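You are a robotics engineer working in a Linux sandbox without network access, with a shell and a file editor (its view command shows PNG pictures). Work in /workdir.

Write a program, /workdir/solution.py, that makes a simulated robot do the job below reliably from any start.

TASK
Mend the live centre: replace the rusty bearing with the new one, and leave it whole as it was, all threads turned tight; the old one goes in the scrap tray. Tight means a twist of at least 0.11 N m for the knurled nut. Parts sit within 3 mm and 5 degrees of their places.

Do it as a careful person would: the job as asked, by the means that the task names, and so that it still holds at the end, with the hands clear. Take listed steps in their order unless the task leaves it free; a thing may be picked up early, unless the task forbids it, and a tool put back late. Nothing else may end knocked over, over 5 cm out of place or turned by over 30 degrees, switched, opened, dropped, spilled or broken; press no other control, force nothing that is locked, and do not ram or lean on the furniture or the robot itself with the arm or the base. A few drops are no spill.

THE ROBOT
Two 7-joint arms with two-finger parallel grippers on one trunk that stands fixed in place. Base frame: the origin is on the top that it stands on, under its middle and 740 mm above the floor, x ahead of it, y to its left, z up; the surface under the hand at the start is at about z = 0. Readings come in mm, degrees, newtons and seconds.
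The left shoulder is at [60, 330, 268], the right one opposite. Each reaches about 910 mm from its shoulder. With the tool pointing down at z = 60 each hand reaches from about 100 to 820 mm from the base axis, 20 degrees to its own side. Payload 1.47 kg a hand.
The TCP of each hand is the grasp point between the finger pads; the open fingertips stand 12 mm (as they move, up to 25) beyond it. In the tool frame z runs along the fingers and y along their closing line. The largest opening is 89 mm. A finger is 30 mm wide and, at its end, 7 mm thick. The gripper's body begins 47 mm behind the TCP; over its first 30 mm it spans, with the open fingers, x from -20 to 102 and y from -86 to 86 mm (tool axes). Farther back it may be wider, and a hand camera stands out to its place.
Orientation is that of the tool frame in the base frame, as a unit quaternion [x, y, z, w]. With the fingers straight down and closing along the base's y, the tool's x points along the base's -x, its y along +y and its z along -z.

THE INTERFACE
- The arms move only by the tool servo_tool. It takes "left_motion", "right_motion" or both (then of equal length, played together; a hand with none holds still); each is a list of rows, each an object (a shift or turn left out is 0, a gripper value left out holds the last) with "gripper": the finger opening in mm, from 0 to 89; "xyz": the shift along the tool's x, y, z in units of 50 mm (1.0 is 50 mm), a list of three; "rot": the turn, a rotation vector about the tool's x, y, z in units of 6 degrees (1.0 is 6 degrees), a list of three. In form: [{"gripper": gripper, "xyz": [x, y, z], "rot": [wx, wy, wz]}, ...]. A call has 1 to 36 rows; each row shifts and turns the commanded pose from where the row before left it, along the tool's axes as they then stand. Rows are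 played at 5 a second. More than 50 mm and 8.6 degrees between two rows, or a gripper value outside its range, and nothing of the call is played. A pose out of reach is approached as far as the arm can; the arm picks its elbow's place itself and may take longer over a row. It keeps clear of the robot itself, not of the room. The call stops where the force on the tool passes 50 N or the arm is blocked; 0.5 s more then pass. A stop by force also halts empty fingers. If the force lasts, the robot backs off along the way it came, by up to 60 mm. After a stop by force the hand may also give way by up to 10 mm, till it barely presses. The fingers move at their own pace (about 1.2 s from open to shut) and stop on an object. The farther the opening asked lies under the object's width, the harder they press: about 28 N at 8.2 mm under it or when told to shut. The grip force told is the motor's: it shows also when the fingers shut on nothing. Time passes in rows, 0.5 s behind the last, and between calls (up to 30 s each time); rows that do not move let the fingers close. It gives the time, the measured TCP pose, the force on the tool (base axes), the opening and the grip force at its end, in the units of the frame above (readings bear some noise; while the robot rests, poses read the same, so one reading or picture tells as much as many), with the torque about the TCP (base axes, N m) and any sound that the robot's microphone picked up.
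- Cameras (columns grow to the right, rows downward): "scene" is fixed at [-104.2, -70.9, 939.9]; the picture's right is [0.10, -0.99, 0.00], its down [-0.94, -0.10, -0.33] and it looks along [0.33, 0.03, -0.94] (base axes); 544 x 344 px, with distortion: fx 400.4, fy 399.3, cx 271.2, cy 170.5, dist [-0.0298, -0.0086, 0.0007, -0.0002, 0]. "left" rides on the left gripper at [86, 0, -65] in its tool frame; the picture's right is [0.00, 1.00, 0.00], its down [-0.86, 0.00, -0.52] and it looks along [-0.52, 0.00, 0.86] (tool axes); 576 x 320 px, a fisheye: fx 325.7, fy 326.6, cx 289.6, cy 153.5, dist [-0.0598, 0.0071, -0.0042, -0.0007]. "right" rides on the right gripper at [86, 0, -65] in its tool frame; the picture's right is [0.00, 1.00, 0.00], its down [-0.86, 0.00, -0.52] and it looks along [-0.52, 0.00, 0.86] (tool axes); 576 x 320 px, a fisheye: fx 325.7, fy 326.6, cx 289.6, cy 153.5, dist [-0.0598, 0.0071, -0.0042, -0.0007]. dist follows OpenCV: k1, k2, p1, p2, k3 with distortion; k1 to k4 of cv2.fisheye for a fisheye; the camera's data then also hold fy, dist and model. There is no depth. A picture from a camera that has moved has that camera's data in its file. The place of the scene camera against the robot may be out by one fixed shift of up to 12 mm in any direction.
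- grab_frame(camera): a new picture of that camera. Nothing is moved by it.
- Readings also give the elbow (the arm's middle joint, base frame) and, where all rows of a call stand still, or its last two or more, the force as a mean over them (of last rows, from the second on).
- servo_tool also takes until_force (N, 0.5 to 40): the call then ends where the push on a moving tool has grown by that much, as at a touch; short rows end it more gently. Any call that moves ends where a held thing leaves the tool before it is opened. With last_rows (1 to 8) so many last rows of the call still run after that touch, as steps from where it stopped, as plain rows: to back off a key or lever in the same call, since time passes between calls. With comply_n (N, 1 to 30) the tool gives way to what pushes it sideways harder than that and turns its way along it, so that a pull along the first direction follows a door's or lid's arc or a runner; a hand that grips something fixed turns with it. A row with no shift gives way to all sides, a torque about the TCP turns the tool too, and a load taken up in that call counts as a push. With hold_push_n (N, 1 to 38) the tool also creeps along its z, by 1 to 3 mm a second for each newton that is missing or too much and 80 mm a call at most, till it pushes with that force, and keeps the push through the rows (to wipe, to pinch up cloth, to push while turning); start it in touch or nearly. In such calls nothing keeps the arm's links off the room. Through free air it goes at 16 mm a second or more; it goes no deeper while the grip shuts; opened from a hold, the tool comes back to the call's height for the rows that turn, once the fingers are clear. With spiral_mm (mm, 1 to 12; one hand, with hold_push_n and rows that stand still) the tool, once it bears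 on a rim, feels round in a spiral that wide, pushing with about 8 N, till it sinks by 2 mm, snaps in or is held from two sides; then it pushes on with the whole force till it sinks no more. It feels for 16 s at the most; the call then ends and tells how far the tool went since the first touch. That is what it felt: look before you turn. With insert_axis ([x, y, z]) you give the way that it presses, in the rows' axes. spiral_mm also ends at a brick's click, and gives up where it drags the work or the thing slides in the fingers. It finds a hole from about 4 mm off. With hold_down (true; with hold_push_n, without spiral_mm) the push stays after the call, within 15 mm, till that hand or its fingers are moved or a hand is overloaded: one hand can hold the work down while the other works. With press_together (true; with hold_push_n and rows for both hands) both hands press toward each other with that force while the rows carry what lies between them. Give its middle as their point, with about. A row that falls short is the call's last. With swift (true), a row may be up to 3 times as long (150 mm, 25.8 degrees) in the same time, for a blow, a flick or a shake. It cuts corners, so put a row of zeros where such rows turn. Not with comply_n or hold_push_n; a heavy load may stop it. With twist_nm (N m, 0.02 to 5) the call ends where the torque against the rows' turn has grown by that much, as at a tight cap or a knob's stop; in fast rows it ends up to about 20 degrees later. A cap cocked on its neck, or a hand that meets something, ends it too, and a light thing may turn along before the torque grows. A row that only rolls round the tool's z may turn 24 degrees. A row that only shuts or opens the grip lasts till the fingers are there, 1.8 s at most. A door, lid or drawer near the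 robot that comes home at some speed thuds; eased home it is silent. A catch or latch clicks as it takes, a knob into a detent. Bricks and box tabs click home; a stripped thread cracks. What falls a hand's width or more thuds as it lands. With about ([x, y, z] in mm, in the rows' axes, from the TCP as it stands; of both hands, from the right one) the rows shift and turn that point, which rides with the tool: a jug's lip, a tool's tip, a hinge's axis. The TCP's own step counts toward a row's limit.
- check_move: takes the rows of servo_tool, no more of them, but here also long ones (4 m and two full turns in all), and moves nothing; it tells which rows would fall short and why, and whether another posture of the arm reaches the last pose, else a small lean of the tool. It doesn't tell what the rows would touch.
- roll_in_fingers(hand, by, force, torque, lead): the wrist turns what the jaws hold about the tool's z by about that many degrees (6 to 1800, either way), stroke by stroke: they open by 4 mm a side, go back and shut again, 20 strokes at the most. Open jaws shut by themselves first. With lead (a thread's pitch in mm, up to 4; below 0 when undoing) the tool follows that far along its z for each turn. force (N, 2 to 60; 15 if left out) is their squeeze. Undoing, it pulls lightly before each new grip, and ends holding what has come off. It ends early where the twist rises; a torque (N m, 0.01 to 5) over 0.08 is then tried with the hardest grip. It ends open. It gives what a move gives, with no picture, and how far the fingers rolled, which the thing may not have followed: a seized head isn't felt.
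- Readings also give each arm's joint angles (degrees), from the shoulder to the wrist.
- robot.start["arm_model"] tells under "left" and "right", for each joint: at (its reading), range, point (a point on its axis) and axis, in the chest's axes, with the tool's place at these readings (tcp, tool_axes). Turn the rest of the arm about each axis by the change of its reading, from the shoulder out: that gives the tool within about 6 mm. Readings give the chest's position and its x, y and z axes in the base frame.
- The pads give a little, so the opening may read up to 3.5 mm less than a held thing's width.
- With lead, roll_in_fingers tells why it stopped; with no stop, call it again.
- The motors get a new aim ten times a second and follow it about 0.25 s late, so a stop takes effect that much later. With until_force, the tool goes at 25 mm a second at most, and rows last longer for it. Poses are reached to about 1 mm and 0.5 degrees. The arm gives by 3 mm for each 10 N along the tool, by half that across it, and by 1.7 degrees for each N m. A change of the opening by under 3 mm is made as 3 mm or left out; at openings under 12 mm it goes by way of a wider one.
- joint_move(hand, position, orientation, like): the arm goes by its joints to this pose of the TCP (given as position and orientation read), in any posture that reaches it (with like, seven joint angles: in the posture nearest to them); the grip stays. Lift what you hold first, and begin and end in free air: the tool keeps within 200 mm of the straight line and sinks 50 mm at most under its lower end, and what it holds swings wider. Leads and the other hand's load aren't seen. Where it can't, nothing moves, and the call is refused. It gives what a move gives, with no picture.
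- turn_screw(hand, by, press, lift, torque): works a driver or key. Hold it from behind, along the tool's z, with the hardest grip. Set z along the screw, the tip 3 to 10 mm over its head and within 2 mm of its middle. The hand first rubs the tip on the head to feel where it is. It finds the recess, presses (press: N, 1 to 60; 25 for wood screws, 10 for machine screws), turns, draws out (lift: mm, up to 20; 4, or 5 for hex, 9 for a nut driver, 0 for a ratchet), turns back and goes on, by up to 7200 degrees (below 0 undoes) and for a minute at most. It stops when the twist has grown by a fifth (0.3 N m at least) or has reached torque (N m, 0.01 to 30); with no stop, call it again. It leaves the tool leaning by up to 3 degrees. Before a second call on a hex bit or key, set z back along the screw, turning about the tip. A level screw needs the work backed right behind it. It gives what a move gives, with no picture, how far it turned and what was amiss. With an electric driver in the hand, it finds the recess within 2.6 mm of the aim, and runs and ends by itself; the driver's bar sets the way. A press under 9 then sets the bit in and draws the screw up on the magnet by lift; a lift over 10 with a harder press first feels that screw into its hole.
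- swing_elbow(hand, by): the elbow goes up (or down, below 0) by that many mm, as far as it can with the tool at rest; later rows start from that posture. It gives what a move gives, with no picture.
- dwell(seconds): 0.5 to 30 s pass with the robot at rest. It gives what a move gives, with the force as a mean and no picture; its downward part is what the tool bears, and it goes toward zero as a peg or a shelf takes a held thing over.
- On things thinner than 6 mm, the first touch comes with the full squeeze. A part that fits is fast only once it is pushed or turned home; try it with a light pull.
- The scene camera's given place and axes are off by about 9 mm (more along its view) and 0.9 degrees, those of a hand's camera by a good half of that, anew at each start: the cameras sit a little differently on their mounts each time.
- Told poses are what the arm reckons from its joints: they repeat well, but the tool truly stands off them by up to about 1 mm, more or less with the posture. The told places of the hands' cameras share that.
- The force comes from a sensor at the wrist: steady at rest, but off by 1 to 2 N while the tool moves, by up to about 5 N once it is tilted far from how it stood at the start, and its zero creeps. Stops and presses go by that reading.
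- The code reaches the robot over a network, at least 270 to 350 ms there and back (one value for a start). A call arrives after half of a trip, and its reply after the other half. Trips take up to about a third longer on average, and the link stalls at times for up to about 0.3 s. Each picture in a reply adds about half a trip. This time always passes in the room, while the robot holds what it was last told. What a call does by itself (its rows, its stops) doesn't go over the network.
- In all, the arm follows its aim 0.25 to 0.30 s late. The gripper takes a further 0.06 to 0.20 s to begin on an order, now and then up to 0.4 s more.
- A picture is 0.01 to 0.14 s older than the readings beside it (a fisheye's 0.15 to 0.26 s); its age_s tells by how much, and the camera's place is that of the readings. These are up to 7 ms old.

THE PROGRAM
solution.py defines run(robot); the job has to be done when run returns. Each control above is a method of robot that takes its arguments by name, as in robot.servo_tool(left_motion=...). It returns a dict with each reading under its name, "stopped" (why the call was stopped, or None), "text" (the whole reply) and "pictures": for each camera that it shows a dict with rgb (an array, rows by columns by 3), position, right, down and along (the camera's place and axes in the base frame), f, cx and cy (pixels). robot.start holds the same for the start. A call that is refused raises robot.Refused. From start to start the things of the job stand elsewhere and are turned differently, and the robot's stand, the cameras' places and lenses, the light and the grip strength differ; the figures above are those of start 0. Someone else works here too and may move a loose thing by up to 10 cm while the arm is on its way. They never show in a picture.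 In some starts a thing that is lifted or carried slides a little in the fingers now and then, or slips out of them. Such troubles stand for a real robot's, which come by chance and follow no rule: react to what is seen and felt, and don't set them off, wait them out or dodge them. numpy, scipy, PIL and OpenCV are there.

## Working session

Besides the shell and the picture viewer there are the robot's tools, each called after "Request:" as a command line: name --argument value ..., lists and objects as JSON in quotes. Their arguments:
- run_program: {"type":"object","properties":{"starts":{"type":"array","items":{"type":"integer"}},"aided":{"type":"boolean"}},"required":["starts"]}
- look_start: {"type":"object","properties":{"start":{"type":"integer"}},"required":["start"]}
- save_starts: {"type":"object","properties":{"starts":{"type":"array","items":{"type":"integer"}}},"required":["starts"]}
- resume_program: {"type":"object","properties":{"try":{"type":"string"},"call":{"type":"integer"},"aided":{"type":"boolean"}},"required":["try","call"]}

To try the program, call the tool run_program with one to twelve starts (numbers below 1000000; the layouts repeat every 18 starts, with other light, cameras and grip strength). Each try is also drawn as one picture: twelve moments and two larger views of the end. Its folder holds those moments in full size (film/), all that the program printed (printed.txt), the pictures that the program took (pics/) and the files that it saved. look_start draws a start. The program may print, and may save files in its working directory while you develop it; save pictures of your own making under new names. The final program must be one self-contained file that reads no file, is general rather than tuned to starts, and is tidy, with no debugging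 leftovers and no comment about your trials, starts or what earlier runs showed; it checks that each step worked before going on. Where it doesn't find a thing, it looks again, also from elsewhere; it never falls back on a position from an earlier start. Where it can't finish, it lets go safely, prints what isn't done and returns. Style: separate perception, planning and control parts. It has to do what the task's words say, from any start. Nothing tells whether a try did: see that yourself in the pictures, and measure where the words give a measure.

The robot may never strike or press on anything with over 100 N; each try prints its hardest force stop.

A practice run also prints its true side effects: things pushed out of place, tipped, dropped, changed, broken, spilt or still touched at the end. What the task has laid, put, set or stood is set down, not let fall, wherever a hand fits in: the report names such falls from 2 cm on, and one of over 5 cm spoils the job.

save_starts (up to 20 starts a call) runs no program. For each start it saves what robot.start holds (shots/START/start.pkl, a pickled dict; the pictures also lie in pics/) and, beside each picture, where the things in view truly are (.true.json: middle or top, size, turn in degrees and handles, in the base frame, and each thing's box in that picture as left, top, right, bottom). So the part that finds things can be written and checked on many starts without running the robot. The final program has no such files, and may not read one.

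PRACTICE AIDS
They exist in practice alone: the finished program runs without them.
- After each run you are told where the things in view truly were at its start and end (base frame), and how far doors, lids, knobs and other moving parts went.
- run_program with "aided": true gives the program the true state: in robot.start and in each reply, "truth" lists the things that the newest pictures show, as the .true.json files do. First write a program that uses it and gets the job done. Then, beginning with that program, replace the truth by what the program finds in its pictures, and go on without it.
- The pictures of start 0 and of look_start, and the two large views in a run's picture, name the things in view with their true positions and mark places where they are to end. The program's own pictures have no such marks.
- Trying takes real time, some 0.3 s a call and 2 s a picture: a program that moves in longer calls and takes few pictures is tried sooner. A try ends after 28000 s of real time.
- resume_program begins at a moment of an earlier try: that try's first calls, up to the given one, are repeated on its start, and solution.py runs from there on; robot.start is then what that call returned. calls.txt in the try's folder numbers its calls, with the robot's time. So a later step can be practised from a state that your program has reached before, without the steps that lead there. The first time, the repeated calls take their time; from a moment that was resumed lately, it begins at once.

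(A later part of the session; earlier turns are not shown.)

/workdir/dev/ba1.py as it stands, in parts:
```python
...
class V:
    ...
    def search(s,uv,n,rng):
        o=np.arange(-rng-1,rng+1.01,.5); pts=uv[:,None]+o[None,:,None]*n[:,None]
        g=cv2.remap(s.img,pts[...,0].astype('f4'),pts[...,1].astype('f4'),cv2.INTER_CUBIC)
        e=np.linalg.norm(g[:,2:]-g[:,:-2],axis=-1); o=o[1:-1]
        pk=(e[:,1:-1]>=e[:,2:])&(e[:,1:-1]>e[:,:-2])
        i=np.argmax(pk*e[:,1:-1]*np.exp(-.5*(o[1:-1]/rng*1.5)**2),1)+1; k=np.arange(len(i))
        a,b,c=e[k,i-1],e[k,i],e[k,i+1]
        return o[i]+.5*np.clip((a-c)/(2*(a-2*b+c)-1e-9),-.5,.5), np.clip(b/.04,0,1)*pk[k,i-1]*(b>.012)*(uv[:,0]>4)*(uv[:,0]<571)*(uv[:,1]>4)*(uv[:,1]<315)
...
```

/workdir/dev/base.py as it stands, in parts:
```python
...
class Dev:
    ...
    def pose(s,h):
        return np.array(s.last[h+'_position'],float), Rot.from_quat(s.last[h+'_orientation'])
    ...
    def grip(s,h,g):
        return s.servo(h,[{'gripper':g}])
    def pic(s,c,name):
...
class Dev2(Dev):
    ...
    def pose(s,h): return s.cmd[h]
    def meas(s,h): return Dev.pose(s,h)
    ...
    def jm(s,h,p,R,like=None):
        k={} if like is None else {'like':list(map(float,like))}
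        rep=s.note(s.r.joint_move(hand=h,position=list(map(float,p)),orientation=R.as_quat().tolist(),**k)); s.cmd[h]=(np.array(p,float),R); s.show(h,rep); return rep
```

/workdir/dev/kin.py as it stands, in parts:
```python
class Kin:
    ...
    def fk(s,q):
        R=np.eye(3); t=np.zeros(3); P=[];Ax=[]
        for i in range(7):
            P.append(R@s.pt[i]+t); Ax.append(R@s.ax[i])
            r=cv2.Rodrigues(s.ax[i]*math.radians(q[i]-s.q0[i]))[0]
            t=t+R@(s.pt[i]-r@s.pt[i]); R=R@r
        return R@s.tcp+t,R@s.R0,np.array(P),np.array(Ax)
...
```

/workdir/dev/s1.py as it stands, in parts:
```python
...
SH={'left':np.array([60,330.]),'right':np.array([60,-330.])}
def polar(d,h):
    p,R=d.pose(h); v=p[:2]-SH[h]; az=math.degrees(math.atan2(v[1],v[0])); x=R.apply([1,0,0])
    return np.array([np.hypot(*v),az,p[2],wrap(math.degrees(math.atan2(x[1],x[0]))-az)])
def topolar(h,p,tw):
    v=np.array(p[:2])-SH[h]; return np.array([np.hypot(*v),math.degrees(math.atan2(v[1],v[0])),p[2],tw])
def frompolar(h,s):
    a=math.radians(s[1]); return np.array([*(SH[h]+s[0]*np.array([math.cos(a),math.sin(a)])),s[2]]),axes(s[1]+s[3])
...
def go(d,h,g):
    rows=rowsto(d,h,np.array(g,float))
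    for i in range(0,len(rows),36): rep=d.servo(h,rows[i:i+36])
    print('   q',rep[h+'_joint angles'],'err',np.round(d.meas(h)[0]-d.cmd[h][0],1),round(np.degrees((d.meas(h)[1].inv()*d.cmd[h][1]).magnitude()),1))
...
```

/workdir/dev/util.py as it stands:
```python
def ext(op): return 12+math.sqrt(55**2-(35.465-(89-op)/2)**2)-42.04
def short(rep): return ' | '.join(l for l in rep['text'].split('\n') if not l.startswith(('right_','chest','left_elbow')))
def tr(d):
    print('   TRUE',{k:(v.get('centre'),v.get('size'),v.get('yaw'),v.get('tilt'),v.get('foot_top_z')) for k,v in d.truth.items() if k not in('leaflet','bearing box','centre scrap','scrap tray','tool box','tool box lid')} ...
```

View /workdir/pics/m.png

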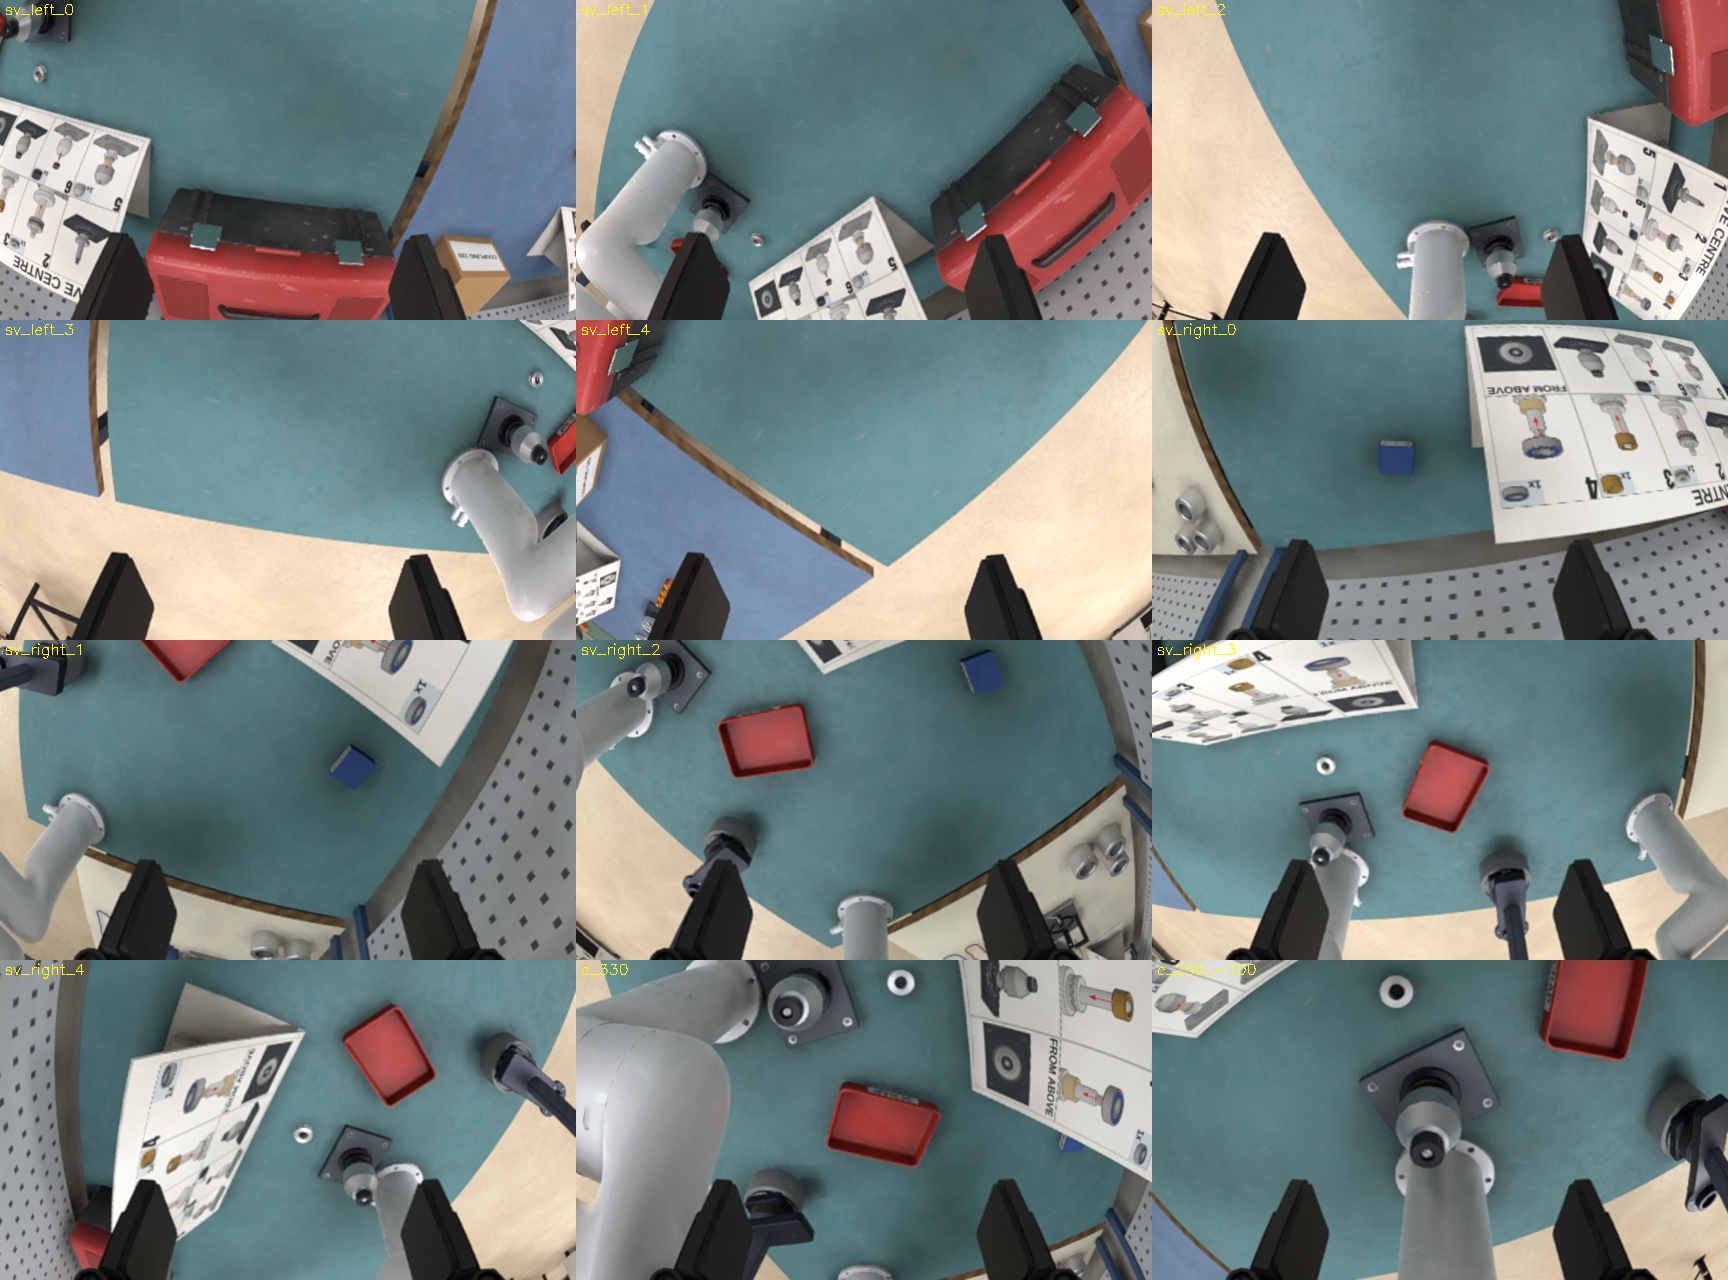

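View /workdir/runs/012_start11/film.png

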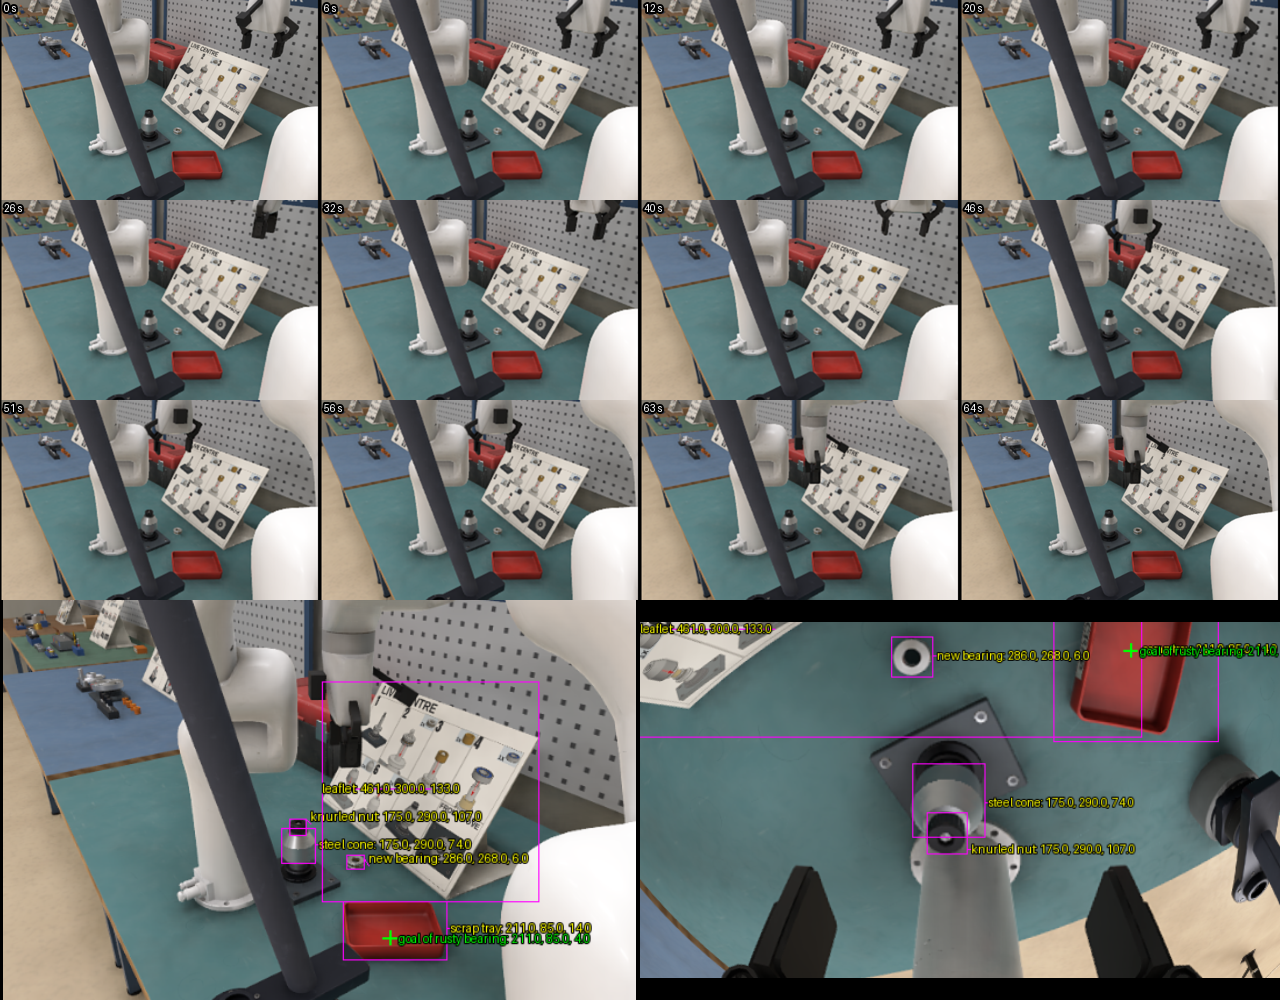

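```bash
cd /workdir; sed '/^def run/,$d' dev/s1.py > dev/polar.py; cat > dev/s2.py <<'E'
def scan(robot,d,w,c):
    for op in (89,36):
      d.grip(w,op)
      for z in (250,150,126,70):
        ok=[]
        for tw in range(-160,161,20):
            p,R=d.pose(w); q,Q=frompolar(w,topolar(w,[*c,z],tw)); s=polar(d,w); g=topolar(w,[*c,z],tw)
            turn=g[1]+g[3]-s[1]-s[3]
            rep=robot.check_move(**{w+'_motion':[{'rot':[0,0,-turn/6]},{'xyz':(Q.inv().apply(q-p)/50).tolist()}]})
            t=rep['text'].split('\n')[0]
            ok.append((tw,t[t.find('(row'):][:70].replace('the arm would meet','').replace('short by','') if any('short' in k for k in rep) else 'ok'))
        print(op,z,[a for a,b in ok if b=='ok'],[x for x in ok if x[1]!='ok'][::3])
def run(robot):
    d=Dev2(robot); d.sl=200
    d.pic('scene','sc0')
    c=np.array(d.truth['knurled nut']['centre'][:2])
    w=min(SH,key=lambda h:abs(np.linalg.norm(c-SH[h])-430)); o='left' if w=='right' else 'right'
    K=Kin(robot.start,o); sg=-1 if o=='left' else 1
    print(robot.start['arm_model'][o]['axis'])
    s=polar(d,o); s[2]=400; go(d,o,s); s[3]=0; go(d,o,s)
    s[1]=90*-sg; s[0]=460; go(d,o,s)
    s=polar(d,w); s[2]=400; go(d,w,s); s[3]=0; go(d,w,s)
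    u=(c-SH[w])/np.linalg.norm(c-SH[w])
    go(d,w,topolar(w,[*(c-150*u),330],0))
    go(d,w,topolar(w,[*(c-150*u),150],0))
    scan(robot,d,w,c)
    if o=='left':
        q=np.array([70,0,-160,88,0,92,0.]); p,R,_,_=K.fk(q); print(p)
        d.jm(o,p,Rot.from_matrix(R),like=q); print(d.last[o+'_joint angles'])
        d.pic('scene','sc1')
        scan(robot,d,w,c)
E
cat dev/base.py dev/kin.py dev/util.py dev/polar.py dev/s2.py > solution.py
```

```text
(no output)
```

Request:
run_program --starts '[11,10]' --aided true

```text
start 11: the program ran to its end; ended at 117 s after 286 calls; force stops 0; side effects: none; picture: runs/013_start11/film.png
truly, at the start (base frame, mm): new bearing middle [286.0, 268.0, 6.0], turned -162.0 degrees; steel cone middle [175.0, 290.0, 74.0], turned -90.0 degrees; knurled nut middle [175.0, 290.0, 107.0], turned -90.0 degrees; centre scrap top [211.0, 85.0, 4.0], turned 147.0 degrees; leaflet middle [461.0, 300.0, 133.0], turned -95.0 degrees; bearing box middle [530.0, -40.0, 11.0], turned -104.0 degrees; scrap tray middle [211.0, 85.0, 14.0], turned 147.0 degrees; tool box lid middle [569.0, 760.0, 167.0], turned to -0.0 degrees (shut 0.0, open 105.0)
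truly, at the end (base frame, mm): new bearing middle [286.0, 268.0, 6.0], turned -162.0 degrees; steel cone middle [175.0, 290.0, 74.0], turned -90.0 degrees; knurled nut middle [175.0, 290.0, 107.0], turned -90.0 degrees; centre scrap top [211.0, 85.0, 4.0], turned 147.0 degrees; scrap tray middle [211.0, 85.0, 14.0], turned 147.0 degrees; leaflet middle [461.0, 300.0, 133.0], turned -95.0 degrees
truly, parts that move: tool box lid turns from 0 (shut) to 105 (open) degrees: -0 at the start, -0 to -0 on the way, -0 at the end
140.0 de')]
89 150 [] [(-160, '(row 2:  the other arm;  110.0 mm and 0.0 de'), (-100, '(row 2:  the other arm;  103.0 mm and 0.0 de'), (-40, '(row 2:  the other arm;  134.0 mm and 0.0 de'), (20, '(row 1:  the other arm;  0.0 mm and 19.0 deg'), (80, '(row 1:  the other arm;  0.0 mm and 80.0 deg'), (140, '(row 1:  the other arm;  0.0 mm and 140.0 de')]
89 126 [] [(-160, '(row 2:  the other arm;  114.0 mm and 0.0 de'), (-100, '(row 2:  the other arm;  107.0 mm and 0.0 de'), (-40, '(row 2:  the other arm;  136.0 mm and 0.0 de'), (20, '(row 1:  the other arm;  0.0 mm and 19.0 deg'), (80, '(row 1:  the other arm;  0.0 mm and 80.0 deg'), (140, '(row 1:  the other arm;  0.0 mm and 140.0 de')]
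89 70 [] [(-160, '(row 2:  the other arm;  129.0 mm and 0.0 de'), (-100, '(row 2:  the other arm;  126.0 mm and 0.0 de'), (-40, '(row 2:  the other arm;  153.0 mm and 0.0 de'), (20, '(row 1:  the other arm;  0.0 mm and 19.0 deg'), (80, '(row 1:  the other arm;  0.0 mm and 80.0 deg'), (140, '(row 1:  the other arm;  0.0 mm and 140.0 de')]
t=94.7 [147.9, 142.8, 310.8] [  -0.1   -0.1 -100.6] F [0.3, 0.1, 0.1] T [0.0, 0.04, 0.0] op 35.7 0.1  
36 250 [] [(-160, '(row 2:  the other arm;  85.0 mm and 0.0 deg'), (-100, '(row 2:  the other arm;  93.0 mm and 0.0 deg'), (-40, '(row 2:  the other arm;  145.0 mm and 0.0 de'), (20, '(row 1:  the other arm;  0.0 mm and 19.0 deg'), (80, '(row 1:  the other arm;  0.0 mm and 80.0 deg'), (140, '(row 1:  the other arm;  0.0 mm and 140.0 de')]
36 150 [] [(-160, '(row 2:  the other arm;  110.0 mm and 0.0 de'), (-100, '(row 2:  the other arm;  95.0 mm and 0.0 deg'), (-40, '(row 2:  the other arm;  120.0 mm and 0.0 de'), (20, '(row 1:  the other arm;  0.0 mm and 19.0 deg'), (80, '(row 1:  the other arm;  0.0 mm and 80.0 deg'), (140, '(row 1:  the other arm;  0.0 mm and 140.0 de')]
36 126 [] [(-160, '(row 2:  the other arm;  114.0 mm and 0.0 de'), (-100, '(row 2:  the other arm;  98.0 mm and 0.0 deg'), (-40, '(row 2:  the other arm;  120.0 mm and 0.0 de'), (20, '(row 1:  the other arm;  0.0 mm and 19.0 deg'), (80, '(row 1:  the other arm;  0.0 mm and 80.0 deg'), (140, '(row 1:  the other arm;  0.0 mm and 140.0 de')]
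36 70 [] [(-160, '(row 2:  the other arm;  129.0 mm and 0.0 de'), (-100, '(row 2:  the other arm;  118.0 mm and 0.0 de'), (-40, '(row 2:  the other arm;  126.0 mm and 0.0 de'), (20, '(row 1:  the other arm;  0.0 mm and 19.0 deg'), (80, '(row 1:  the other arm;  0.0 mm and 80.0 deg'), (140, '(row 1:  the other arm;  0.0 mm and 140.0 de')]

start 10: the program ran to its end; ended at 66 s after 146 calls; force stops 0; side effects: none; picture: runs/013_start10/film.png
truly, at the start (base frame, mm): new bearing middle [294.0, -291.0, 6.0], turned 95.0 degrees; steel cone middle [225.0, -260.0, 74.0], turned -90.0 degrees; knurled nut middle [225.0, -260.0, 107.0], turned -90.0 degrees; centre scrap top [186.0, -540.0, 4.0], turned -72.0 degrees; tool box lid middle [619.0, 210.0, 167.0], turned to -0.0 degrees (shut 0.0, open 105.0); leaflet middle [484.0, -253.0, 133.0], turned -94.0 degrees; scrap tray middle [186.0, -540.0, 14.0], turned -72.0 degrees; bearing box middle [580.0, -590.0, 11.0], turned -104.0 degrees; tool box middle [620.0, 210.0, 62.0], turned -88.0 degrees
truly, at the end (base frame, mm): new bearing middle [294.0, -291.0, 6.0], turned 95.0 degrees; steel cone middle [225.0, -260.0, 74.0], turned -90.0 degrees; knurled nut middle [225.0, -260.0, 107.0], turned -90.0 degrees; centre scrap top [186.0, -540.0, 4.0], turned -72.0 degrees; leaflet middle [484.0, -253.0, 133.0], turned -94.0 degrees; scrap tray middle [186.0, -540.0, 14.0], turned -72.0 degrees
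truly, parts that move: tool box lid turns from 0 (shut) to 105 (open) degrees: -0 at the start, -0 to -0 on the way, -0 at the end
 149.9] [ -0.1  -0.1 105.5] F [-0.2, 0.0, 0.0] T [-0.01, -0.03, 0.0] op 88.9 0.1  
89 250 [] [(-160, '(row 2:  the other arm;  90.0 mm and 0.0 deg'), (-100, '(row 2:  the other arm;  45.0 mm and 0.0 deg'), (-40, '(row 2:  the other arm;  145.0 mm and 0.0 de'), (20, '(row 2:  the other arm;  90.0 mm and 0.0 deg'), (80, '(row 2:  the other arm;  44.0 mm and 0.0 deg'), (140, '(row 2:  the other arm;  63.0 mm and 0.0 deg')]
89 150 [] [(-160, '(row 2:  the other arm;  52.0 mm and 0.0 deg'), (-100, '(row 2:  the other arm;  36.0 mm and 0.0 deg'), (-40, '(row 2:  the other arm;  111.0 mm and 0.0 de'), (20, '(row 2:  the other arm;  52.0 mm and 0.0 deg'), (80, '(row 2:  the other arm;  34.0 mm and 0.0 deg'), (140, '(row 2:  the other arm;  50.0 mm and 0.0 deg')]
89 126 [] [(-160, '(row 2:  the other arm;  25.0 mm and 0.0 deg'), (-100, '(row 2:  the other arm;  24.0 mm and 0.0 deg'), (-40, '(row 2:  the other arm;  104.0 mm and 0.0 de'), (20, '(row 2:  the other arm;  44.0 mm and 0.0 deg'), (80, '(row 2:  the other arm;  31.0 mm and 0.0 deg'), (140, '(row 2:  the other arm;  46.0 mm and 0.0 deg')]
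89 70 [-160, -140, -120, -100, -80, -60, -40, -20, 60, 80, 100, 120, 140, 160] [(0, '(row 2:  the other arm;  33.0 mm and 0.0 deg')]
t=45.9 [184.9, -115.2, 149.8] [ -0.1  -0.1 105.5] F [-0.2, 0.1, 0.1] T [-0.02, -0.03, 0.0] op 35.6 0.1  
36 250 [] [(-160, '(row 2:  the other arm;  72.0 mm and 0.0 deg'), (-100, '(row 2:  the other arm;  45.0 mm and 0.0 deg'), (-40, '(row 2:  the other arm;  145.0 mm and 0.0 de'), (20, '(row 2:  the other arm;  72.0 mm and 0.0 deg'), (80, '(row 2:  the other arm;  44.0 mm and 0.0 deg'), (140, '(row 2:  the other arm;  63.0 mm and 0.0 deg')]
36 150 [] [(-160, '(row 2:  the other arm;  27.0 mm and 0.0 deg'), (-100, '(row 2:  the other arm;  36.0 mm and 0.0 deg'), (-40, '(row 2:  the other arm;  111.0 mm and 0.0 de'), (20, '(row 2:  the other arm;  46.0 mm and 0.0 deg'), (80, '(row 2:  the other arm;  34.0 mm and 0.0 deg'), (140, '(row 2:  the other arm;  50.0 mm and 0.0 deg')]
36 126 [] [(-160, '(row 2:  the other arm;  25.0 mm and 0.0 deg'), (-100, '(row 2:  the other arm;  24.0 mm and 0.0 deg'), (-40, '(row 2:  the other arm;  104.0 mm and 0.0 de'), (20, '(row 2:  the other arm;  44.0 mm and 0.0 deg'), (80, '(row 2:  the other arm;  31.0 mm and 0.0 deg'), (140, '(row 2:  the other arm;  46.0 mm and 0.0 deg')]
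36 70 [-160, -140, -120, -100, -80, -60, -40, -20, 60, 80, 100, 120, 140, 160] [(0, '(row 2:  the other arm;  33.0 mm and 0.0 deg')]
```

```bash
cd /workdir; cut -c1-420 runs/013_start11/printed.txt;  cut -c1-420 runs/013_start10/printed.txt
```

```text
pic sc0 0.4
[[0.0, 0.0, -1.0], [-0.9417, 0.3365, 0.0], [0.0838, 0.2344, -0.9685], [-0.9477, 0.3192, -0.0047], [-0.3188, -0.9458, 0.0621], [-0.9476, 0.3194, -0.0002], [0.0, 0.0005, 1.0]]
t=1.6 [186.4, 709.6, 400.3] [0. 0. 0.] F [0.1, 0.0, -0.3] T [0.0, 0.01, 0.0] op 88.7 0.1  
   q [-70.1, -13.5, -1.3, 102.8, -0.3, 90.7, 108.7] err [ 0.4 -0.5  0.3] 0.0
t=5.4 [186.2, 710.0, 400.0] [  -0.1   -0.1 -108.4] F [0.2, -0.2, 0.1] T [0.02, 0.03, 0.0] op 88.7 0.1  
   q [-56.6, -13.7, -12.5, 102.6, -3.1, 90.9, 2.8] err [ 0.2 -0.1  0. ] 0.1
t=7.5 [59.9, 790.0, 399.9] [  0.   -0.2 -90.1] F [-0.1, 0.0, 0.1] T [0.02, -0.01, 0.0] op 88.7 0.1  
   q [-64.8, -1.8, -24.6, 90.4, -0.7, 91.4, 0.5] err [-0.1  0.  -0.1] 0.2
t=8.9 [386.7, 58.6, 400.0] [0.  0.  0.1] F [0.0, 0.0, -0.3] T [0.0, -0.01, 0.0] op 88.7 0.0  
   q [46.9, 8.3, 3.5, 78.6, -0.5, 93.1, -129.8] err [-0.3 -0.   0. ] 0.0
t=13.4 [387.1, 58.4, 399.6] [   0.    -0.3 -130.1] F [-0.2, 0.1, -0.4] T [-0.03, -0.03, 0.0] op 88.7 0.1  
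   q [50.9, 8.4, -1.1, 78.4, 0.2, 93.3, -0.2] err [ 0.1 -0.2 -0.4] 0.3
t=16.1 [148.0, 142.7, 329.5] [  -0.1   -0.1 -100.6] F [0.1, 0.1, -0.1] T [-0.02, 0.0, 0.0] op 88.7 0.0  
   q [64.4, 0.4, 15.1, 99.8, -0.1, 79.9, 0.0] err [ 0.4  0.2 -0.5] 0.1
t=17.1 [147.6, 142.9, 311.2] [  -0.1   -0.1 -100.6] F [0.0, 0.0, -0.3] T [-0.01, 0.0, 0.0] op 88.7 0.1  
   q [64.3, 0.3, 15.2, 102.9, 0.0, 76.9, 0.1] err [ -0.    0.4 161.2] 0.1
t=18.1 [147.8, 142.8, 311.0] [  -0.1   -0.1 -100.6] F [0.1, 0.0, -0.3] T [0.0, 0.0, 0.0] op 88.7 0.1  
89 250 [] [(-160, '(row 2:  the other arm;  86.0 mm and 0.0 deg'), (-100, '(row 2:  the other arm;  116.0 mm and 0.0 de'), (-40, '(row 2:  the other arm;  159.0 mm and 0.0 de'), (20, '(row 1:  the other arm;  0.0 mm and 20.0 deg'), (80, '(row 1:  the other arm;  0.0 mm and 80.0 deg'), (140, '(row 1:  the other arm;  0.0 mm and 140.0 de')]
89 150 [] [(-160, '(row 2:  the other arm;  110.0 mm and 0.0 de'), (-100, '(row 2:  the other arm;  100.0 mm and 0.0 de'), (-40, '(row 2:  the other arm;  134.0 mm and 0.0 de'), (20, '(row 1:  the other arm;  0.0 mm and 20.0 deg'), (80, '(row 1:  the other arm;  0.0 mm and 80.0 deg'), (140, '(row 1:  the other arm;  0.0 mm and 140.0 de')]
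89 126 [] [(-160, '(row 2:  the other arm;  114.0 mm and 0.0 de'), (-100, '(row 2:  the other arm;  104.0 mm and 0.0 de'), (-40, '(row 2:  the other arm;  136.0 mm and 0.0 de'), (20, '(row 1:  the other arm;  0.0 mm and 20.0 deg'), (80, '(row 1:  the other arm;  0.0 mm and 80.0 deg'), (140, '(row 1:  the other arm;  0.0 mm and 140.0 de')]
89 70 [] [(-160, '(row 2:  the other arm;  130.0 mm and 0.0 de'), (-100, '(row 2:  the other arm;  123.0 mm and 0.0 de'), (-40, '(row 2:  the other arm;  153.0 mm and 0.0 de'), (20, '(row 1:  the other arm;  0.0 mm and 20.0 deg'), (80, '(row 1:  the other arm;  0.0 mm and 80.0 deg'), (140, '(row 1:  the other arm;  0.0 mm and 140.0 de')]
t=42.5 [147.8, 142.8, 311.0] [  -0.1   -0.1 -100.6] F [-0.1, 0.0, 0.0] T [0.0, -0.02, 0.0] op 35.7 0.0  
36 250 [] [(-160, '(row 2:  the other arm;  86.0 mm and 0.0 deg'), (-100, '(row 2:  the other arm;  96.0 mm and 0.0 deg'), (-40, '(row 2:  the other arm;  147.0 mm and 0.0 de'), (20, '(row 1:  the other arm;  0.0 mm and 20.0 deg'), (80, '(row 1:  the other arm;  0.0 mm and 80.0 deg'), (140, '(row 1:  the other arm;  0.0 mm and 140.0 de')]
36 150 [] [(-160, '(row 2:  the other arm;  110.0 mm and 0.0 de'), (-100, '(row 2:  the other arm;  97.0 mm and 0.0 deg'), (-40, '(row 2:  the other arm;  120.0 mm and 0.0 de'), (20, '(row 1:  the other arm;  0.0 mm and 20.0 deg'), (80, '(row 1:  the other arm;  0.0 mm and 80.0 deg'), (140, '(row 1:  the other arm;  0.0 mm and 140.0 de')]
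36 126 [] [(-160, '(row 2:  the other arm;  114.0 mm and 0.0 de'), (-100, '(row 2:  the other arm;  100.0 mm and 0.0 de'), (-40, '(row 2:  the other arm;  120.0 mm and 0.0 de'), (20, '(row 1:  the other arm;  0.0 mm and 20.0 deg'), (80, '(row 1:  the other arm;  0.0 mm and 80.0 deg'), (140, '(row 1:  the other arm;  0.0 mm and 140.0 de')]
36 70 [] [(-160, '(row 2:  the other arm;  130.0 mm and 0.0 de'), (-100, '(row 2:  the other arm;  116.0 mm and 0.0 de'), (-40, '(row 2:  the other arm;  127.0 mm and 0.0 de'), (20, '(row 1:  the other arm;  0.0 mm and 20.0 deg'), (80, '(row 1:  the other arm;  0.0 mm and 80.0 deg'), (140, '(row 1:  the other arm;  0.0 mm and 140.0 de')]
[ 59.6521863  798.19376207 403.64755072]
t=68.2 [59.5, 798.3, 403.4] [ -0.2  -0.1 -90.2] F [-0.2, -0.5, -0.2] T [0.07, -0.04, -0.01] op 88.7 0.0  
[-64.9, 0.1, -25.1, 87.9, -0.1, 92.1, -0.1]
pic sc1 0.7
t=70.6 [147.9, 142.8, 310.9] [  -0.1   -0.1 -100.6] F [0.1, 0.1, 0.2] T [-0.01, 0.01, 0.0] op 88.7 0.0  
89 250 [] [(-160, '(row 2:  the other arm;  86.0 mm and 0.0 deg'), (-100, '(row 2:  the other arm;  120.0 mm and 0.0 de'), (-40, '(row 2:  the other arm;  159.0 mm and 0.0 de'), (20, '(row 1:  the other arm;  0.0 mm and 19.0 deg'), (80, '(row 1:  the other arm;  0.0 mm and 80.0 deg'), (140, '(row 1:  the other arm;  0.0 mm and 140.0 de')]
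89 150 [] [(-160, '(row 2:  the other arm;  110.0 mm and 0.0 de'), (-100, '(row 2:  the other arm;  103.0 mm and 0.0 de'), (-40, '(row 2:  the other arm;  134.0 mm and 0.0 de'), (20, '(row 1:  the other arm;  0.0 mm and 19.0 deg'), (80, '(row 1:  the other arm;  0.0 mm and 80.0 deg'), (140, '(row 1:  the other arm;  0.0 mm and 140.0 de')]
89 126 [] [(-160, '(row 2:  the other arm;  114.0 mm and 0.0 de'), (-100, '(row 2:  the other arm;  107.0 mm and 0.0 de'), (-40, '(row 2:  the other arm;  136.0 mm and 0.0 de'), (20, '(row 1:  the other arm;  0.0 mm and 19.0 deg'), (80, '(row 1:  the other arm;  0.0 mm and 80.0 deg'), (140, '(row 1:  the other arm;  0.0 mm and 140.0 de')]
89 70 [] [(-160, '(row 2:  the other arm;  129.0 mm and 0.0 de'), (-100, '(row 2:  the other arm;  126.0 mm and 0.0 de'), (-40, '(row 2:  the other arm;  153.0 mm and 0.0 de'), (20, '(row 1:  the other arm;  0.0 mm and 19.0 deg'), (80, '(row 1:  the other arm;  0.0 mm and 80.0 deg'), (140, '(row 1:  the other arm;  0.0 mm and 140.0 de')]
t=94.7 [147.9, 142.8, 310.8] [  -0.1   -0.1 -100.6] F [0.3, 0.1, 0.1] T [0.0, 0.04, 0.0] op 35.7 0.1  
36 250 [] [(-160, '(row 2:  the other arm;  85.0 mm and 0.0 deg'), (-100, '(row 2:  the other arm;  93.0 mm and 0.0 deg'), (-40, '(row 2:  the other arm;  145.0 mm and 0.0 de'), (20, '(row 1:  the other arm;  0.0 mm and 19.0 deg'), (80, '(row 1:  the other arm;  0.0 mm and 80.0 deg'), (140, '(row 1:  the other arm;  0.0 mm and 140.0 de')]
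36 150 [] [(-160, '(row 2:  the other arm;  110.0 mm and 0.0 de'), (-100, '(row 2:  the other arm;  95.0 mm and 0.0 deg'), (-40, '(row 2:  the other arm;  120.0 mm and 0.0 de'), (20, '(row 1:  the other arm;  0.0 mm and 19.0 deg'), (80, '(row 1:  the other arm;  0.0 mm and 80.0 deg'), (140, '(row 1:  the other arm;  0.0 mm and 140.0 de')]
36 126 [] [(-160, '(row 2:  the other arm;  114.0 mm and 0.0 de'), (-100, '(row 2:  the other arm;  98.0 mm and 0.0 deg'), (-40, '(row 2:  the other arm;  120.0 mm and 0.0 de'), (20, '(row 1:  the other arm;  0.0 mm and 19.0 deg'), (80, '(row 1:  the other arm;  0.0 mm and 80.0 deg'), (140, '(row 1:  the other arm;  0.0 mm and 140.0 de')]
36 70 [] [(-160, '(row 2:  the other arm;  129.0 mm and 0.0 de'), (-100, '(row 2:  the other arm;  118.0 mm and 0.0 de'), (-40, '(row 2:  the other arm;  126.0 mm and 0.0 de'), (20, '(row 1:  the other arm;  0.0 mm and 19.0 deg'), (80, '(row 1:  the other arm;  0.0 mm and 80.0 deg'), (140, '(row 1:  the other arm;  0.0 mm and 140.0 de')]
pic sc0 0.4
[[0.0, 0.0, 1.0], [0.8964, 0.4433, 0.0], [-0.1814, 0.3668, 0.9125], [0.602, 0.7751, -0.1919], [0.7466, -0.6316, -0.2091], [0.6458, 0.7635, -0.0002], [-0.001, 0.0005, -1.0]]
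t=2.0 [382.4, -513.4, 400.4] [-0.   0.1 -0.1] F [-0.2, 0.2, -0.2] T [-0.05, -0.02, 0.0] op 88.9 0.0  
   q [-63.9, -21.7, 26.1, 107.5, 9.4, 92.3, 141.0] err [-0.7  0.   0.4] 0.1
t=7.0 [382.8, -513.7, 400.2] [  0.    0.  150.3] F [-0.3, -0.1, 0.1] T [0.01, -0.05, -0.01] op 88.9 0.1  
   q [-38.7, -19.1, 7.1, 107.7, 2.3, 91.3, -2.4] err [-0.3 -0.3  0.2] 0.1
t=11.0 [59.1, -789.8, 399.8] [-0.2 -0.1 89.8] F [0.2, 0.3, -0.1] T [-0.04, 0.03, 0.0] op 88.9 0.0  
   q [-63.7, -1.9, -25.8, 90.6, -0.6, 91.3, 0.5] err [-0.9  0.2 -0.2] 0.3
t=12.5 [462.2, -8.7, 400.0] [0.  0.1 0. ] F [0.0, -0.1, 0.0] T [0.0, 0.0, -0.01] op 88.9 0.0  
   q [29.5, 12.7, 13.0, 73.1, -2.8, 94.6, -138.1] err [-0.3  0.2  0. ] 0.1
t=17.2 [462.3, -9.2, 400.4] [  0.1  -0.1 139.9] F [-0.1, -0.1, -0.1] T [0.0, -0.01, 0.0] op 88.9 0.0  
   q [37.4, 12.6, 3.2, 72.8, -0.6, 94.7, 0.4] err [-0.2 -0.3  0.4] 0.2
t=20.2 [184.2, -115.5, 330.0] [ -0.1  -0.1 105.5] F [0.0, 0.0, 0.0] T [-0.01, 0.0, 0.0] op 88.9 0.1  
   q [53.1, -3.5, 20.6, 103.8, 1.1, 79.5, -1.0] err [-0.4  0.   0. ] 0.2
t=22.5 [184.9, -115.2, 149.6] [ -0.1  -0.1 105.5] F [-0.1, -0.1, 0.1] T [0.0, -0.02, 0.0] op 88.9 0.0  
   q [52.8, 4.6, 21.9, 125.5, -2.3, 50.3, 1.7] err [ 0.3  0.3 -0.4] 0.2
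t=23.5 [185.0, -115.2, 149.9] [ -0.1  -0.1 105.5] F [-0.2, 0.0, 0.0] T [-0.01, -0.03, 0.0] op 88.9 0.1  
89 250 [] [(-160, '(row 2:  the other arm;  90.0 mm and 0.0 deg'), (-100, '(row 2:  the other arm;  45.0 mm and 0.0 deg'), (-40, '(row 2:  the other arm;  145.0 mm and 0.0 de'), (20, '(row 2:  the other arm;  90.0 mm and 0.0 deg'), (80, '(row 2:  the other arm;  44.0 mm and 0.0 deg'), (140, '(row 2:  the other arm;  63.0 mm and 0.0 deg')]
89 150 [] [(-160, '(row 2:  the other arm;  52.0 mm and 0.0 deg'), (-100, '(row 2:  the other arm;  36.0 mm and 0.0 deg'), (-40, '(row 2:  the other arm;  111.0 mm and 0.0 de'), (20, '(row 2:  the other arm;  52.0 mm and 0.0 deg'), (80, '(row 2:  the other arm;  34.0 mm and 0.0 deg'), (140, '(row 2:  the other arm;  50.0 mm and 0.0 deg')]
89 126 [] [(-160, '(row 2:  the other arm;  25.0 mm and 0.0 deg'), (-100, '(row 2:  the other arm;  24.0 mm and 0.0 deg'), (-40, '(row 2:  the other arm;  104.0 mm and 0.0 de'), (20, '(row 2:  the other arm;  44.0 mm and 0.0 deg'), (80, '(row 2:  the other arm;  31.0 mm and 0.0 deg'), (140, '(row 2:  the other arm;  46.0 mm and 0.0 deg')]
89 70 [-160, -140, -120, -100, -80, -60, -40, -20, 60, 80, 100, 120, 140, 160] [(0, '(row 2:  the other arm;  33.0 mm and 0.0 deg')]
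t=45.9 [184.9, -115.2, 149.8] [ -0.1  -0.1 105.5] F [-0.2, 0.1, 0.1] T [-0.02, -0.03, 0.0] op 35.6 0.1  
36 250 [] [(-160, '(row 2:  the other arm;  72.0 mm and 0.0 deg'), (-100, '(row 2:  the other arm;  45.0 mm and 0.0 deg'), (-40, '(row 2:  the other arm;  145.0 mm and 0.0 de'), (20, '(row 2:  the other arm;  72.0 mm and 0.0 deg'), (80, '(row 2:  the other arm;  44.0 mm and 0.0 deg'), (140, '(row 2:  the other arm;  63.0 mm and 0.0 deg')]
36 150 [] [(-160, '(row 2:  the other arm;  27.0 mm and 0.0 deg'), (-100, '(row 2:  the other arm;  36.0 mm and 0.0 deg'), (-40, '(row 2:  the other arm;  111.0 mm and 0.0 de'), (20, '(row 2:  the other arm;  46.0 mm and 0.0 deg'), (80, '(row 2:  the other arm;  34.0 mm and 0.0 deg'), (140, '(row 2:  the other arm;  50.0 mm and 0.0 deg')]
36 126 [] [(-160, '(row 2:  the other arm;  25.0 mm and 0.0 deg'), (-100, '(row 2:  the other arm;  24.0 mm and 0.0 deg'), (-40, '(row 2:  the other arm;  104.0 mm and 0.0 de'), (20, '(row 2:  the other arm;  44.0 mm and 0.0 deg'), (80, '(row 2:  the other arm;  31.0 mm and 0.0 deg'), (140, '(row 2:  the other arm;  46.0 mm and 0.0 deg')]
36 70 [-160, -140, -120, -100, -80, -60, -40, -20, 60, 80, 100, 120, 140, 160] [(0, '(row 2:  the other arm;  33.0 mm and 0.0 deg')]
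```

```bash
cd /workdir; cat > dev/s2.py <<'E'
import re
def probe(robot,d,w,c,z,tw):
    p,R=d.meas(w); d.cmd[w]=(p,R); q,Q=frompolar(w,topolar(w,[*c,z],tw)); s=polar(d,w); g=topolar(w,[*c,z],tw)
    turn=g[1]+g[3]-s[1]-s[3]
    rep=robot.check_move(**{w+'_motion':[{'rot':[0,0,-turn/6]},{'xyz':[0,0,(p[2]-z)/50]},{'xyz':(Q.inv().apply((q-p)*[1,1,0])/50).tolist()}]})
    t=rep['text'].split('\n')[0]
    if not any('short' in k for k in rep): return 'ok'
    m=re.search(r'\(row (\d): (.*?); short by ([\d.]+) mm and ([\d.]+)',t)
    return f"r{m[1]}{m[2].replace('the arm would meet ','')[4:10]}{float(m[3]):.0f}{'+' if 'another posture' in t else ''}" if m else t[:100]
def scan(robot,d,w,c,zs=(150,126,70)):
    for z in zs: print('SCAN',w,z,' '.join(f'{tw}:{probe(robot,d,w,c,z,tw)}' for tw in range(-150,151,30)))
def run(robot):
    d=Dev2(robot); d.sl=200; d.show=lambda *a:None
    c=np.array(d.truth['knurled nut']['centre'][:2])
    w=min(SH,key=lambda h:abs(np.linalg.norm(c-SH[h])-430)); o='left' if w=='right' else 'right'
    K=Kin(robot.start,o); sg=-1 if o=='left' else 1
    s=polar(d,o); s[2]=400; go(d,o,s); s[3]=0; go(d,o,s)
    s=topolar(o,[*c,400],0); s[0]=300; go(d,o,s)
    scan(robot,d,o,c)
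    s[1]=90*-sg; s[0]=400; go(d,o,s)
    for q in ([-20,10,-70,88,0,100,0.],[40,10,-130,88,0,100,0.],[70,0,-160,88,0,92,0.]):
        p,R,_,_=K.fk(q)
        try: d.jm(o,p,Rot.from_matrix(R),like=q); print('JM',q,d.last[o+'_joint angles'])
        except robot.Refused as e: print('refused',e)
    if abs(d.last[o+'_joint angles'][0]-70)>40:
        for q in ([-170,15,60,88,0,100,0.],):
            p,R,_,_=K.fk(q)
            try: d.jm(o,p,Rot.from_matrix(R),like=q); print('JM',q,d.last[o+'_joint angles'])
            except robot.Refused as e: print('refused',e)
    d.pic('scene','sc1')
    s=polar(d,w); s[2]=400; go(d,w,s); s[3]=0; go(d,w,s)
    u=(c-SH[o])/np.linalg.norm(c-SH[o]); u=Rot.from_euler('z',40*sg,degrees=True).apply([*u,0])[:2]
    go(d,w,topolar(w,[*(SH[o]+270*u),330],0))
    d.grip(w,45)
    scan(robot,d,w,c)
E
cat dev/base.py dev/kin.py dev/util.py dev/polar.py dev/s2.py > solution.py
```

```text
(no output)
```

Request:
run_program --starts '[11,10]' --aided true

```text
start 11: the program ran to its end; ended at 54 s after 78 calls; force stops 0; side effects: none; picture: runs/014_start11/film.png
truly, at the start (base frame, mm): new bearing middle [286.0, 268.0, 6.0], turned -162.0 degrees; steel cone middle [175.0, 290.0, 74.0], turned -90.0 degrees; knurled nut middle [175.0, 290.0, 107.0], turned -90.0 degrees; centre scrap top [211.0, 85.0, 4.0], turned 147.0 degrees; leaflet middle [461.0, 300.0, 133.0], turned -95.0 degrees; bearing box middle [530.0, -40.0, 11.0], turned -104.0 degrees; scrap tray middle [211.0, 85.0, 14.0], turned 147.0 degrees; tool box lid middle [569.0, 760.0, 167.0], turned to -0.0 degrees (shut 0.0, open 105.0)
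truly, at the end (base frame, mm): new bearing middle [286.0, 268.0, 6.0], turned -162.0 degrees; steel cone middle [175.0, 290.0, 74.0], turned -90.0 degrees; knurled nut middle [175.0, 290.0, 107.0], turned -90.0 degrees; centre scrap top [211.0, 85.0, 4.0], turned 147.0 degrees; scrap tray middle [211.0, 85.0, 14.0], turned 147.0 degrees; leaflet middle [461.0, 300.0, 133.0], turned -95.0 degrees
truly, parts that move: tool box lid turns from 0 (shut) to 105 (open) degrees: -0 at the start, -0 to -0 on the way, -0 at the end
   q [-70.1, -13.5, -1.3, 102.8, -0.3, 90.7, 108.7] err [ 0.2 -0.4  0.1] 0.0
   q [-56.6, -13.8, -12.5, 102.7, -3.1, 90.9, 2.9] err [ 0.1 -0.1 -0.1] 0.1
   q [-18.3, -36.5, 23.3, 117.2, 13.9, 96.9, -16.8] err [-0.  -0.4  0. ] 0.3
SCAN left 150 -150:r3robot'33 -120:r3robot'11 -90:r3robot'29 -60:r3robot'7 -30:ok 0:r3robot'10 30:ok 60:r3robot'11 90:r3robot'27 120:r3robot'11 150:r3robot'31
SCAN left 126 -150:r3robot'28 -120:r3robot'10 -90:r3robot'35 -60:r3robot'29 -30:r3robot'6 0:r3robot'7 30:r3robot'4 60:r3robot'10 90:r3robot'33 120:r3robot'15 150:r3robot'31
SCAN left 70 -150:r3t 4 at40 -120:r3t 4 at40 -90:r3t 4 at40 -60:r3t 4 at40 -30:r3t 4 at40 0:r3t 4 at40 30:r3t 4 at40 60:r3t 4 at40 90:r3t 4 at40 120:r3t 4 at40 150:r3t 4, 765
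   q [-64.6, -14.8, -21.2, 102.7, -5.1, 90.9, 4.6] err [-0.4  0.3  1.1] 0.4
JM [-20, 10, -70, 88, 0, 100, 0.0] [-20.8, 9.4, -68.9, 88.1, -0.4, 99.8, 0.5]
JM [40, 10, -130, 88, 0, 100, 0.0] [35.4, 11.3, -126.7, 88.2, 1.3, 99.9, -1.1]
JM [70, 0, -160, 88, 0, 92, 0.0] [54.5, -0.6, -144.2, 87.4, -0.4, 92.4, 0.3]
pic sc1 0.6
   q [46.8, 8.3, 3.5, 78.7, -0.5, 93.1, -129.8] err [-0.1  0.3 -0.8] 0.0
   q [50.9, 8.5, -1.1, 78.2, 0.2, 93.4, -0.1] err [ 0.3  0.1 -0.3] 0.2
   q [60.6, -5.8, 11.0, 106.5, 0.9, 79.3, -0.9] err [ 0.2 -0.2  0. ] 0.2
SCAN right 150 -150:ok -120:r3other 23 -90:r3other 24 -60:r3other 3 -30:r3other 36 0:r3other 30 30:r3other 6 60:r3other 80 90:r3other 49 120:ok 150:r3other 36
SCAN right 126 -150:ok -120:r3other 15 -90:r3other 15 -60:ok -30:r3other 32 0:r3other 27 30:ok 60:r3other 85 90:r3other 56 120:r3other 6 150:r3other 32
SCAN right 70 -150:ok -120:r3robot'12 -90:r3robot'14 -60:ok -30:r3robot'36 0:r3robot'26 30:ok 60:r3robot'85 90:r3robot'53 120:ok 150:r3robot'36

start 10: the program ran to its end; ended at 52 s after 78 calls; force stops 0; side effects: none; picture: runs/014_start10/film.png
truly, at the start (base frame, mm): new bearing middle [294.0, -291.0, 6.0], turned 95.0 degrees; steel cone middle [225.0, -260.0, 74.0], turned -90.0 degrees; knurled nut middle [225.0, -260.0, 107.0], turned -90.0 degrees; centre scrap top [186.0, -540.0, 4.0], turned -72.0 degrees; tool box lid middle [619.0, 210.0, 167.0], turned to -0.0 degrees (shut 0.0, open 105.0); leaflet middle [484.0, -253.0, 133.0], turned -94.0 degrees; scrap tray middle [186.0, -540.0, 14.0], turned -72.0 degrees; bearing box middle [580.0, -590.0, 11.0], turned -104.0 degrees; tool box middle [620.0, 210.0, 62.0], turned -88.0 degrees
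truly, at the end (base frame, mm): new bearing middle [294.0, -291.0, 6.0], turned 95.0 degrees; steel cone middle [225.0, -260.0, 74.0], turned -90.0 degrees; knurled nut middle [225.0, -260.0, 107.0], turned -90.0 degrees; centre scrap top [186.0, -540.0, 4.0], turned -72.0 degrees; leaflet middle [484.0, -253.0, 133.0], turned -94.0 degrees
truly, parts that move: tool box lid turns from 0 (shut) to 105 (open) degrees: -0 at the start, -0 to -0 on the way, -0 at the end
   q [-63.9, -21.8, 26.2, 107.6, 9.4, 92.2, 141.1] err [-0.4  0.2 -0.2] 0.1
   q [-38.6, -19.1, 7.1, 107.7, 2.3, 91.3, -2.5] err [-0.2  0.2  0.1] 0.2
   q [-15.8, -37.1, 24.2, 117.4, 14.2, 96.9, -17.2] err [-0.5  0.2  0. ] 0.4
SCAN right 150 -150:ok -120:ok -90:ok -60:ok -30:ok 0:ok 30:ok 60:ok 90:ok 120:ok 150:ok
SCAN right 126 -150:ok -120:ok -90:ok -60:ok -30:ok 0:ok 30:ok 60:ok 90:ok 120:ok 150:ok
SCAN right 70 -150:r3t 4, 78+ -120:ok -90:ok -60:ok -30:ok 0:ok 30:ok 60:ok 90:ok 120:ok 150:ok
   q [-64.7, -14.3, -21.1, 102.7, -4.9, 91.0, 4.7] err [ 0.4 -0.4 -2. ] 0.5
JM [-20, 10, -70, 88, 0, 100, 0.0] [-21.5, 9.5, -68.1, 87.9, -0.4, 100.2, 0.5]
JM [40, 10, -130, 88, 0, 100, 0.0] [35.0, 11.1, -126.3, 88.0, 1.3, 100.0, -1.0]
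JM [70, 0, -160, 88, 0, 92, 0.0] [54.7, -0.4, -144.4, 87.5, -0.4, 92.4, 0.4]
pic sc1 0.5
   q [29.4, 12.7, 13.0, 73.2, -2.8, 94.5, -138.1] err [-0.4  0.2 -0.5] 0.1
   q [37.4, 12.6, 3.3, 73.0, -0.6, 94.5, 0.4] err [-0.1 -0.1 -0.2] 0.1
   q [52.2, -9.0, 19.8, 109.4, 3.0, 79.0, -2.7] err [-0.4  0.6 -0.4] 0.1
SCAN left 150 -150:ok -120:ok -90:ok -60:ok -30:ok 0:ok 30:ok 60:ok 90:ok 120:ok 150:ok
SCAN left 126 -150:ok -120:ok -90:ok -60:ok -30:ok 0:ok 30:ok 60:ok 90:ok 120:ok 150:ok
SCAN left 70 -150:ok -120:ok -90:ok -60:ok -30:ok 0:ok 30:ok 60:ok 90:ok 120:ok 150:ok
```

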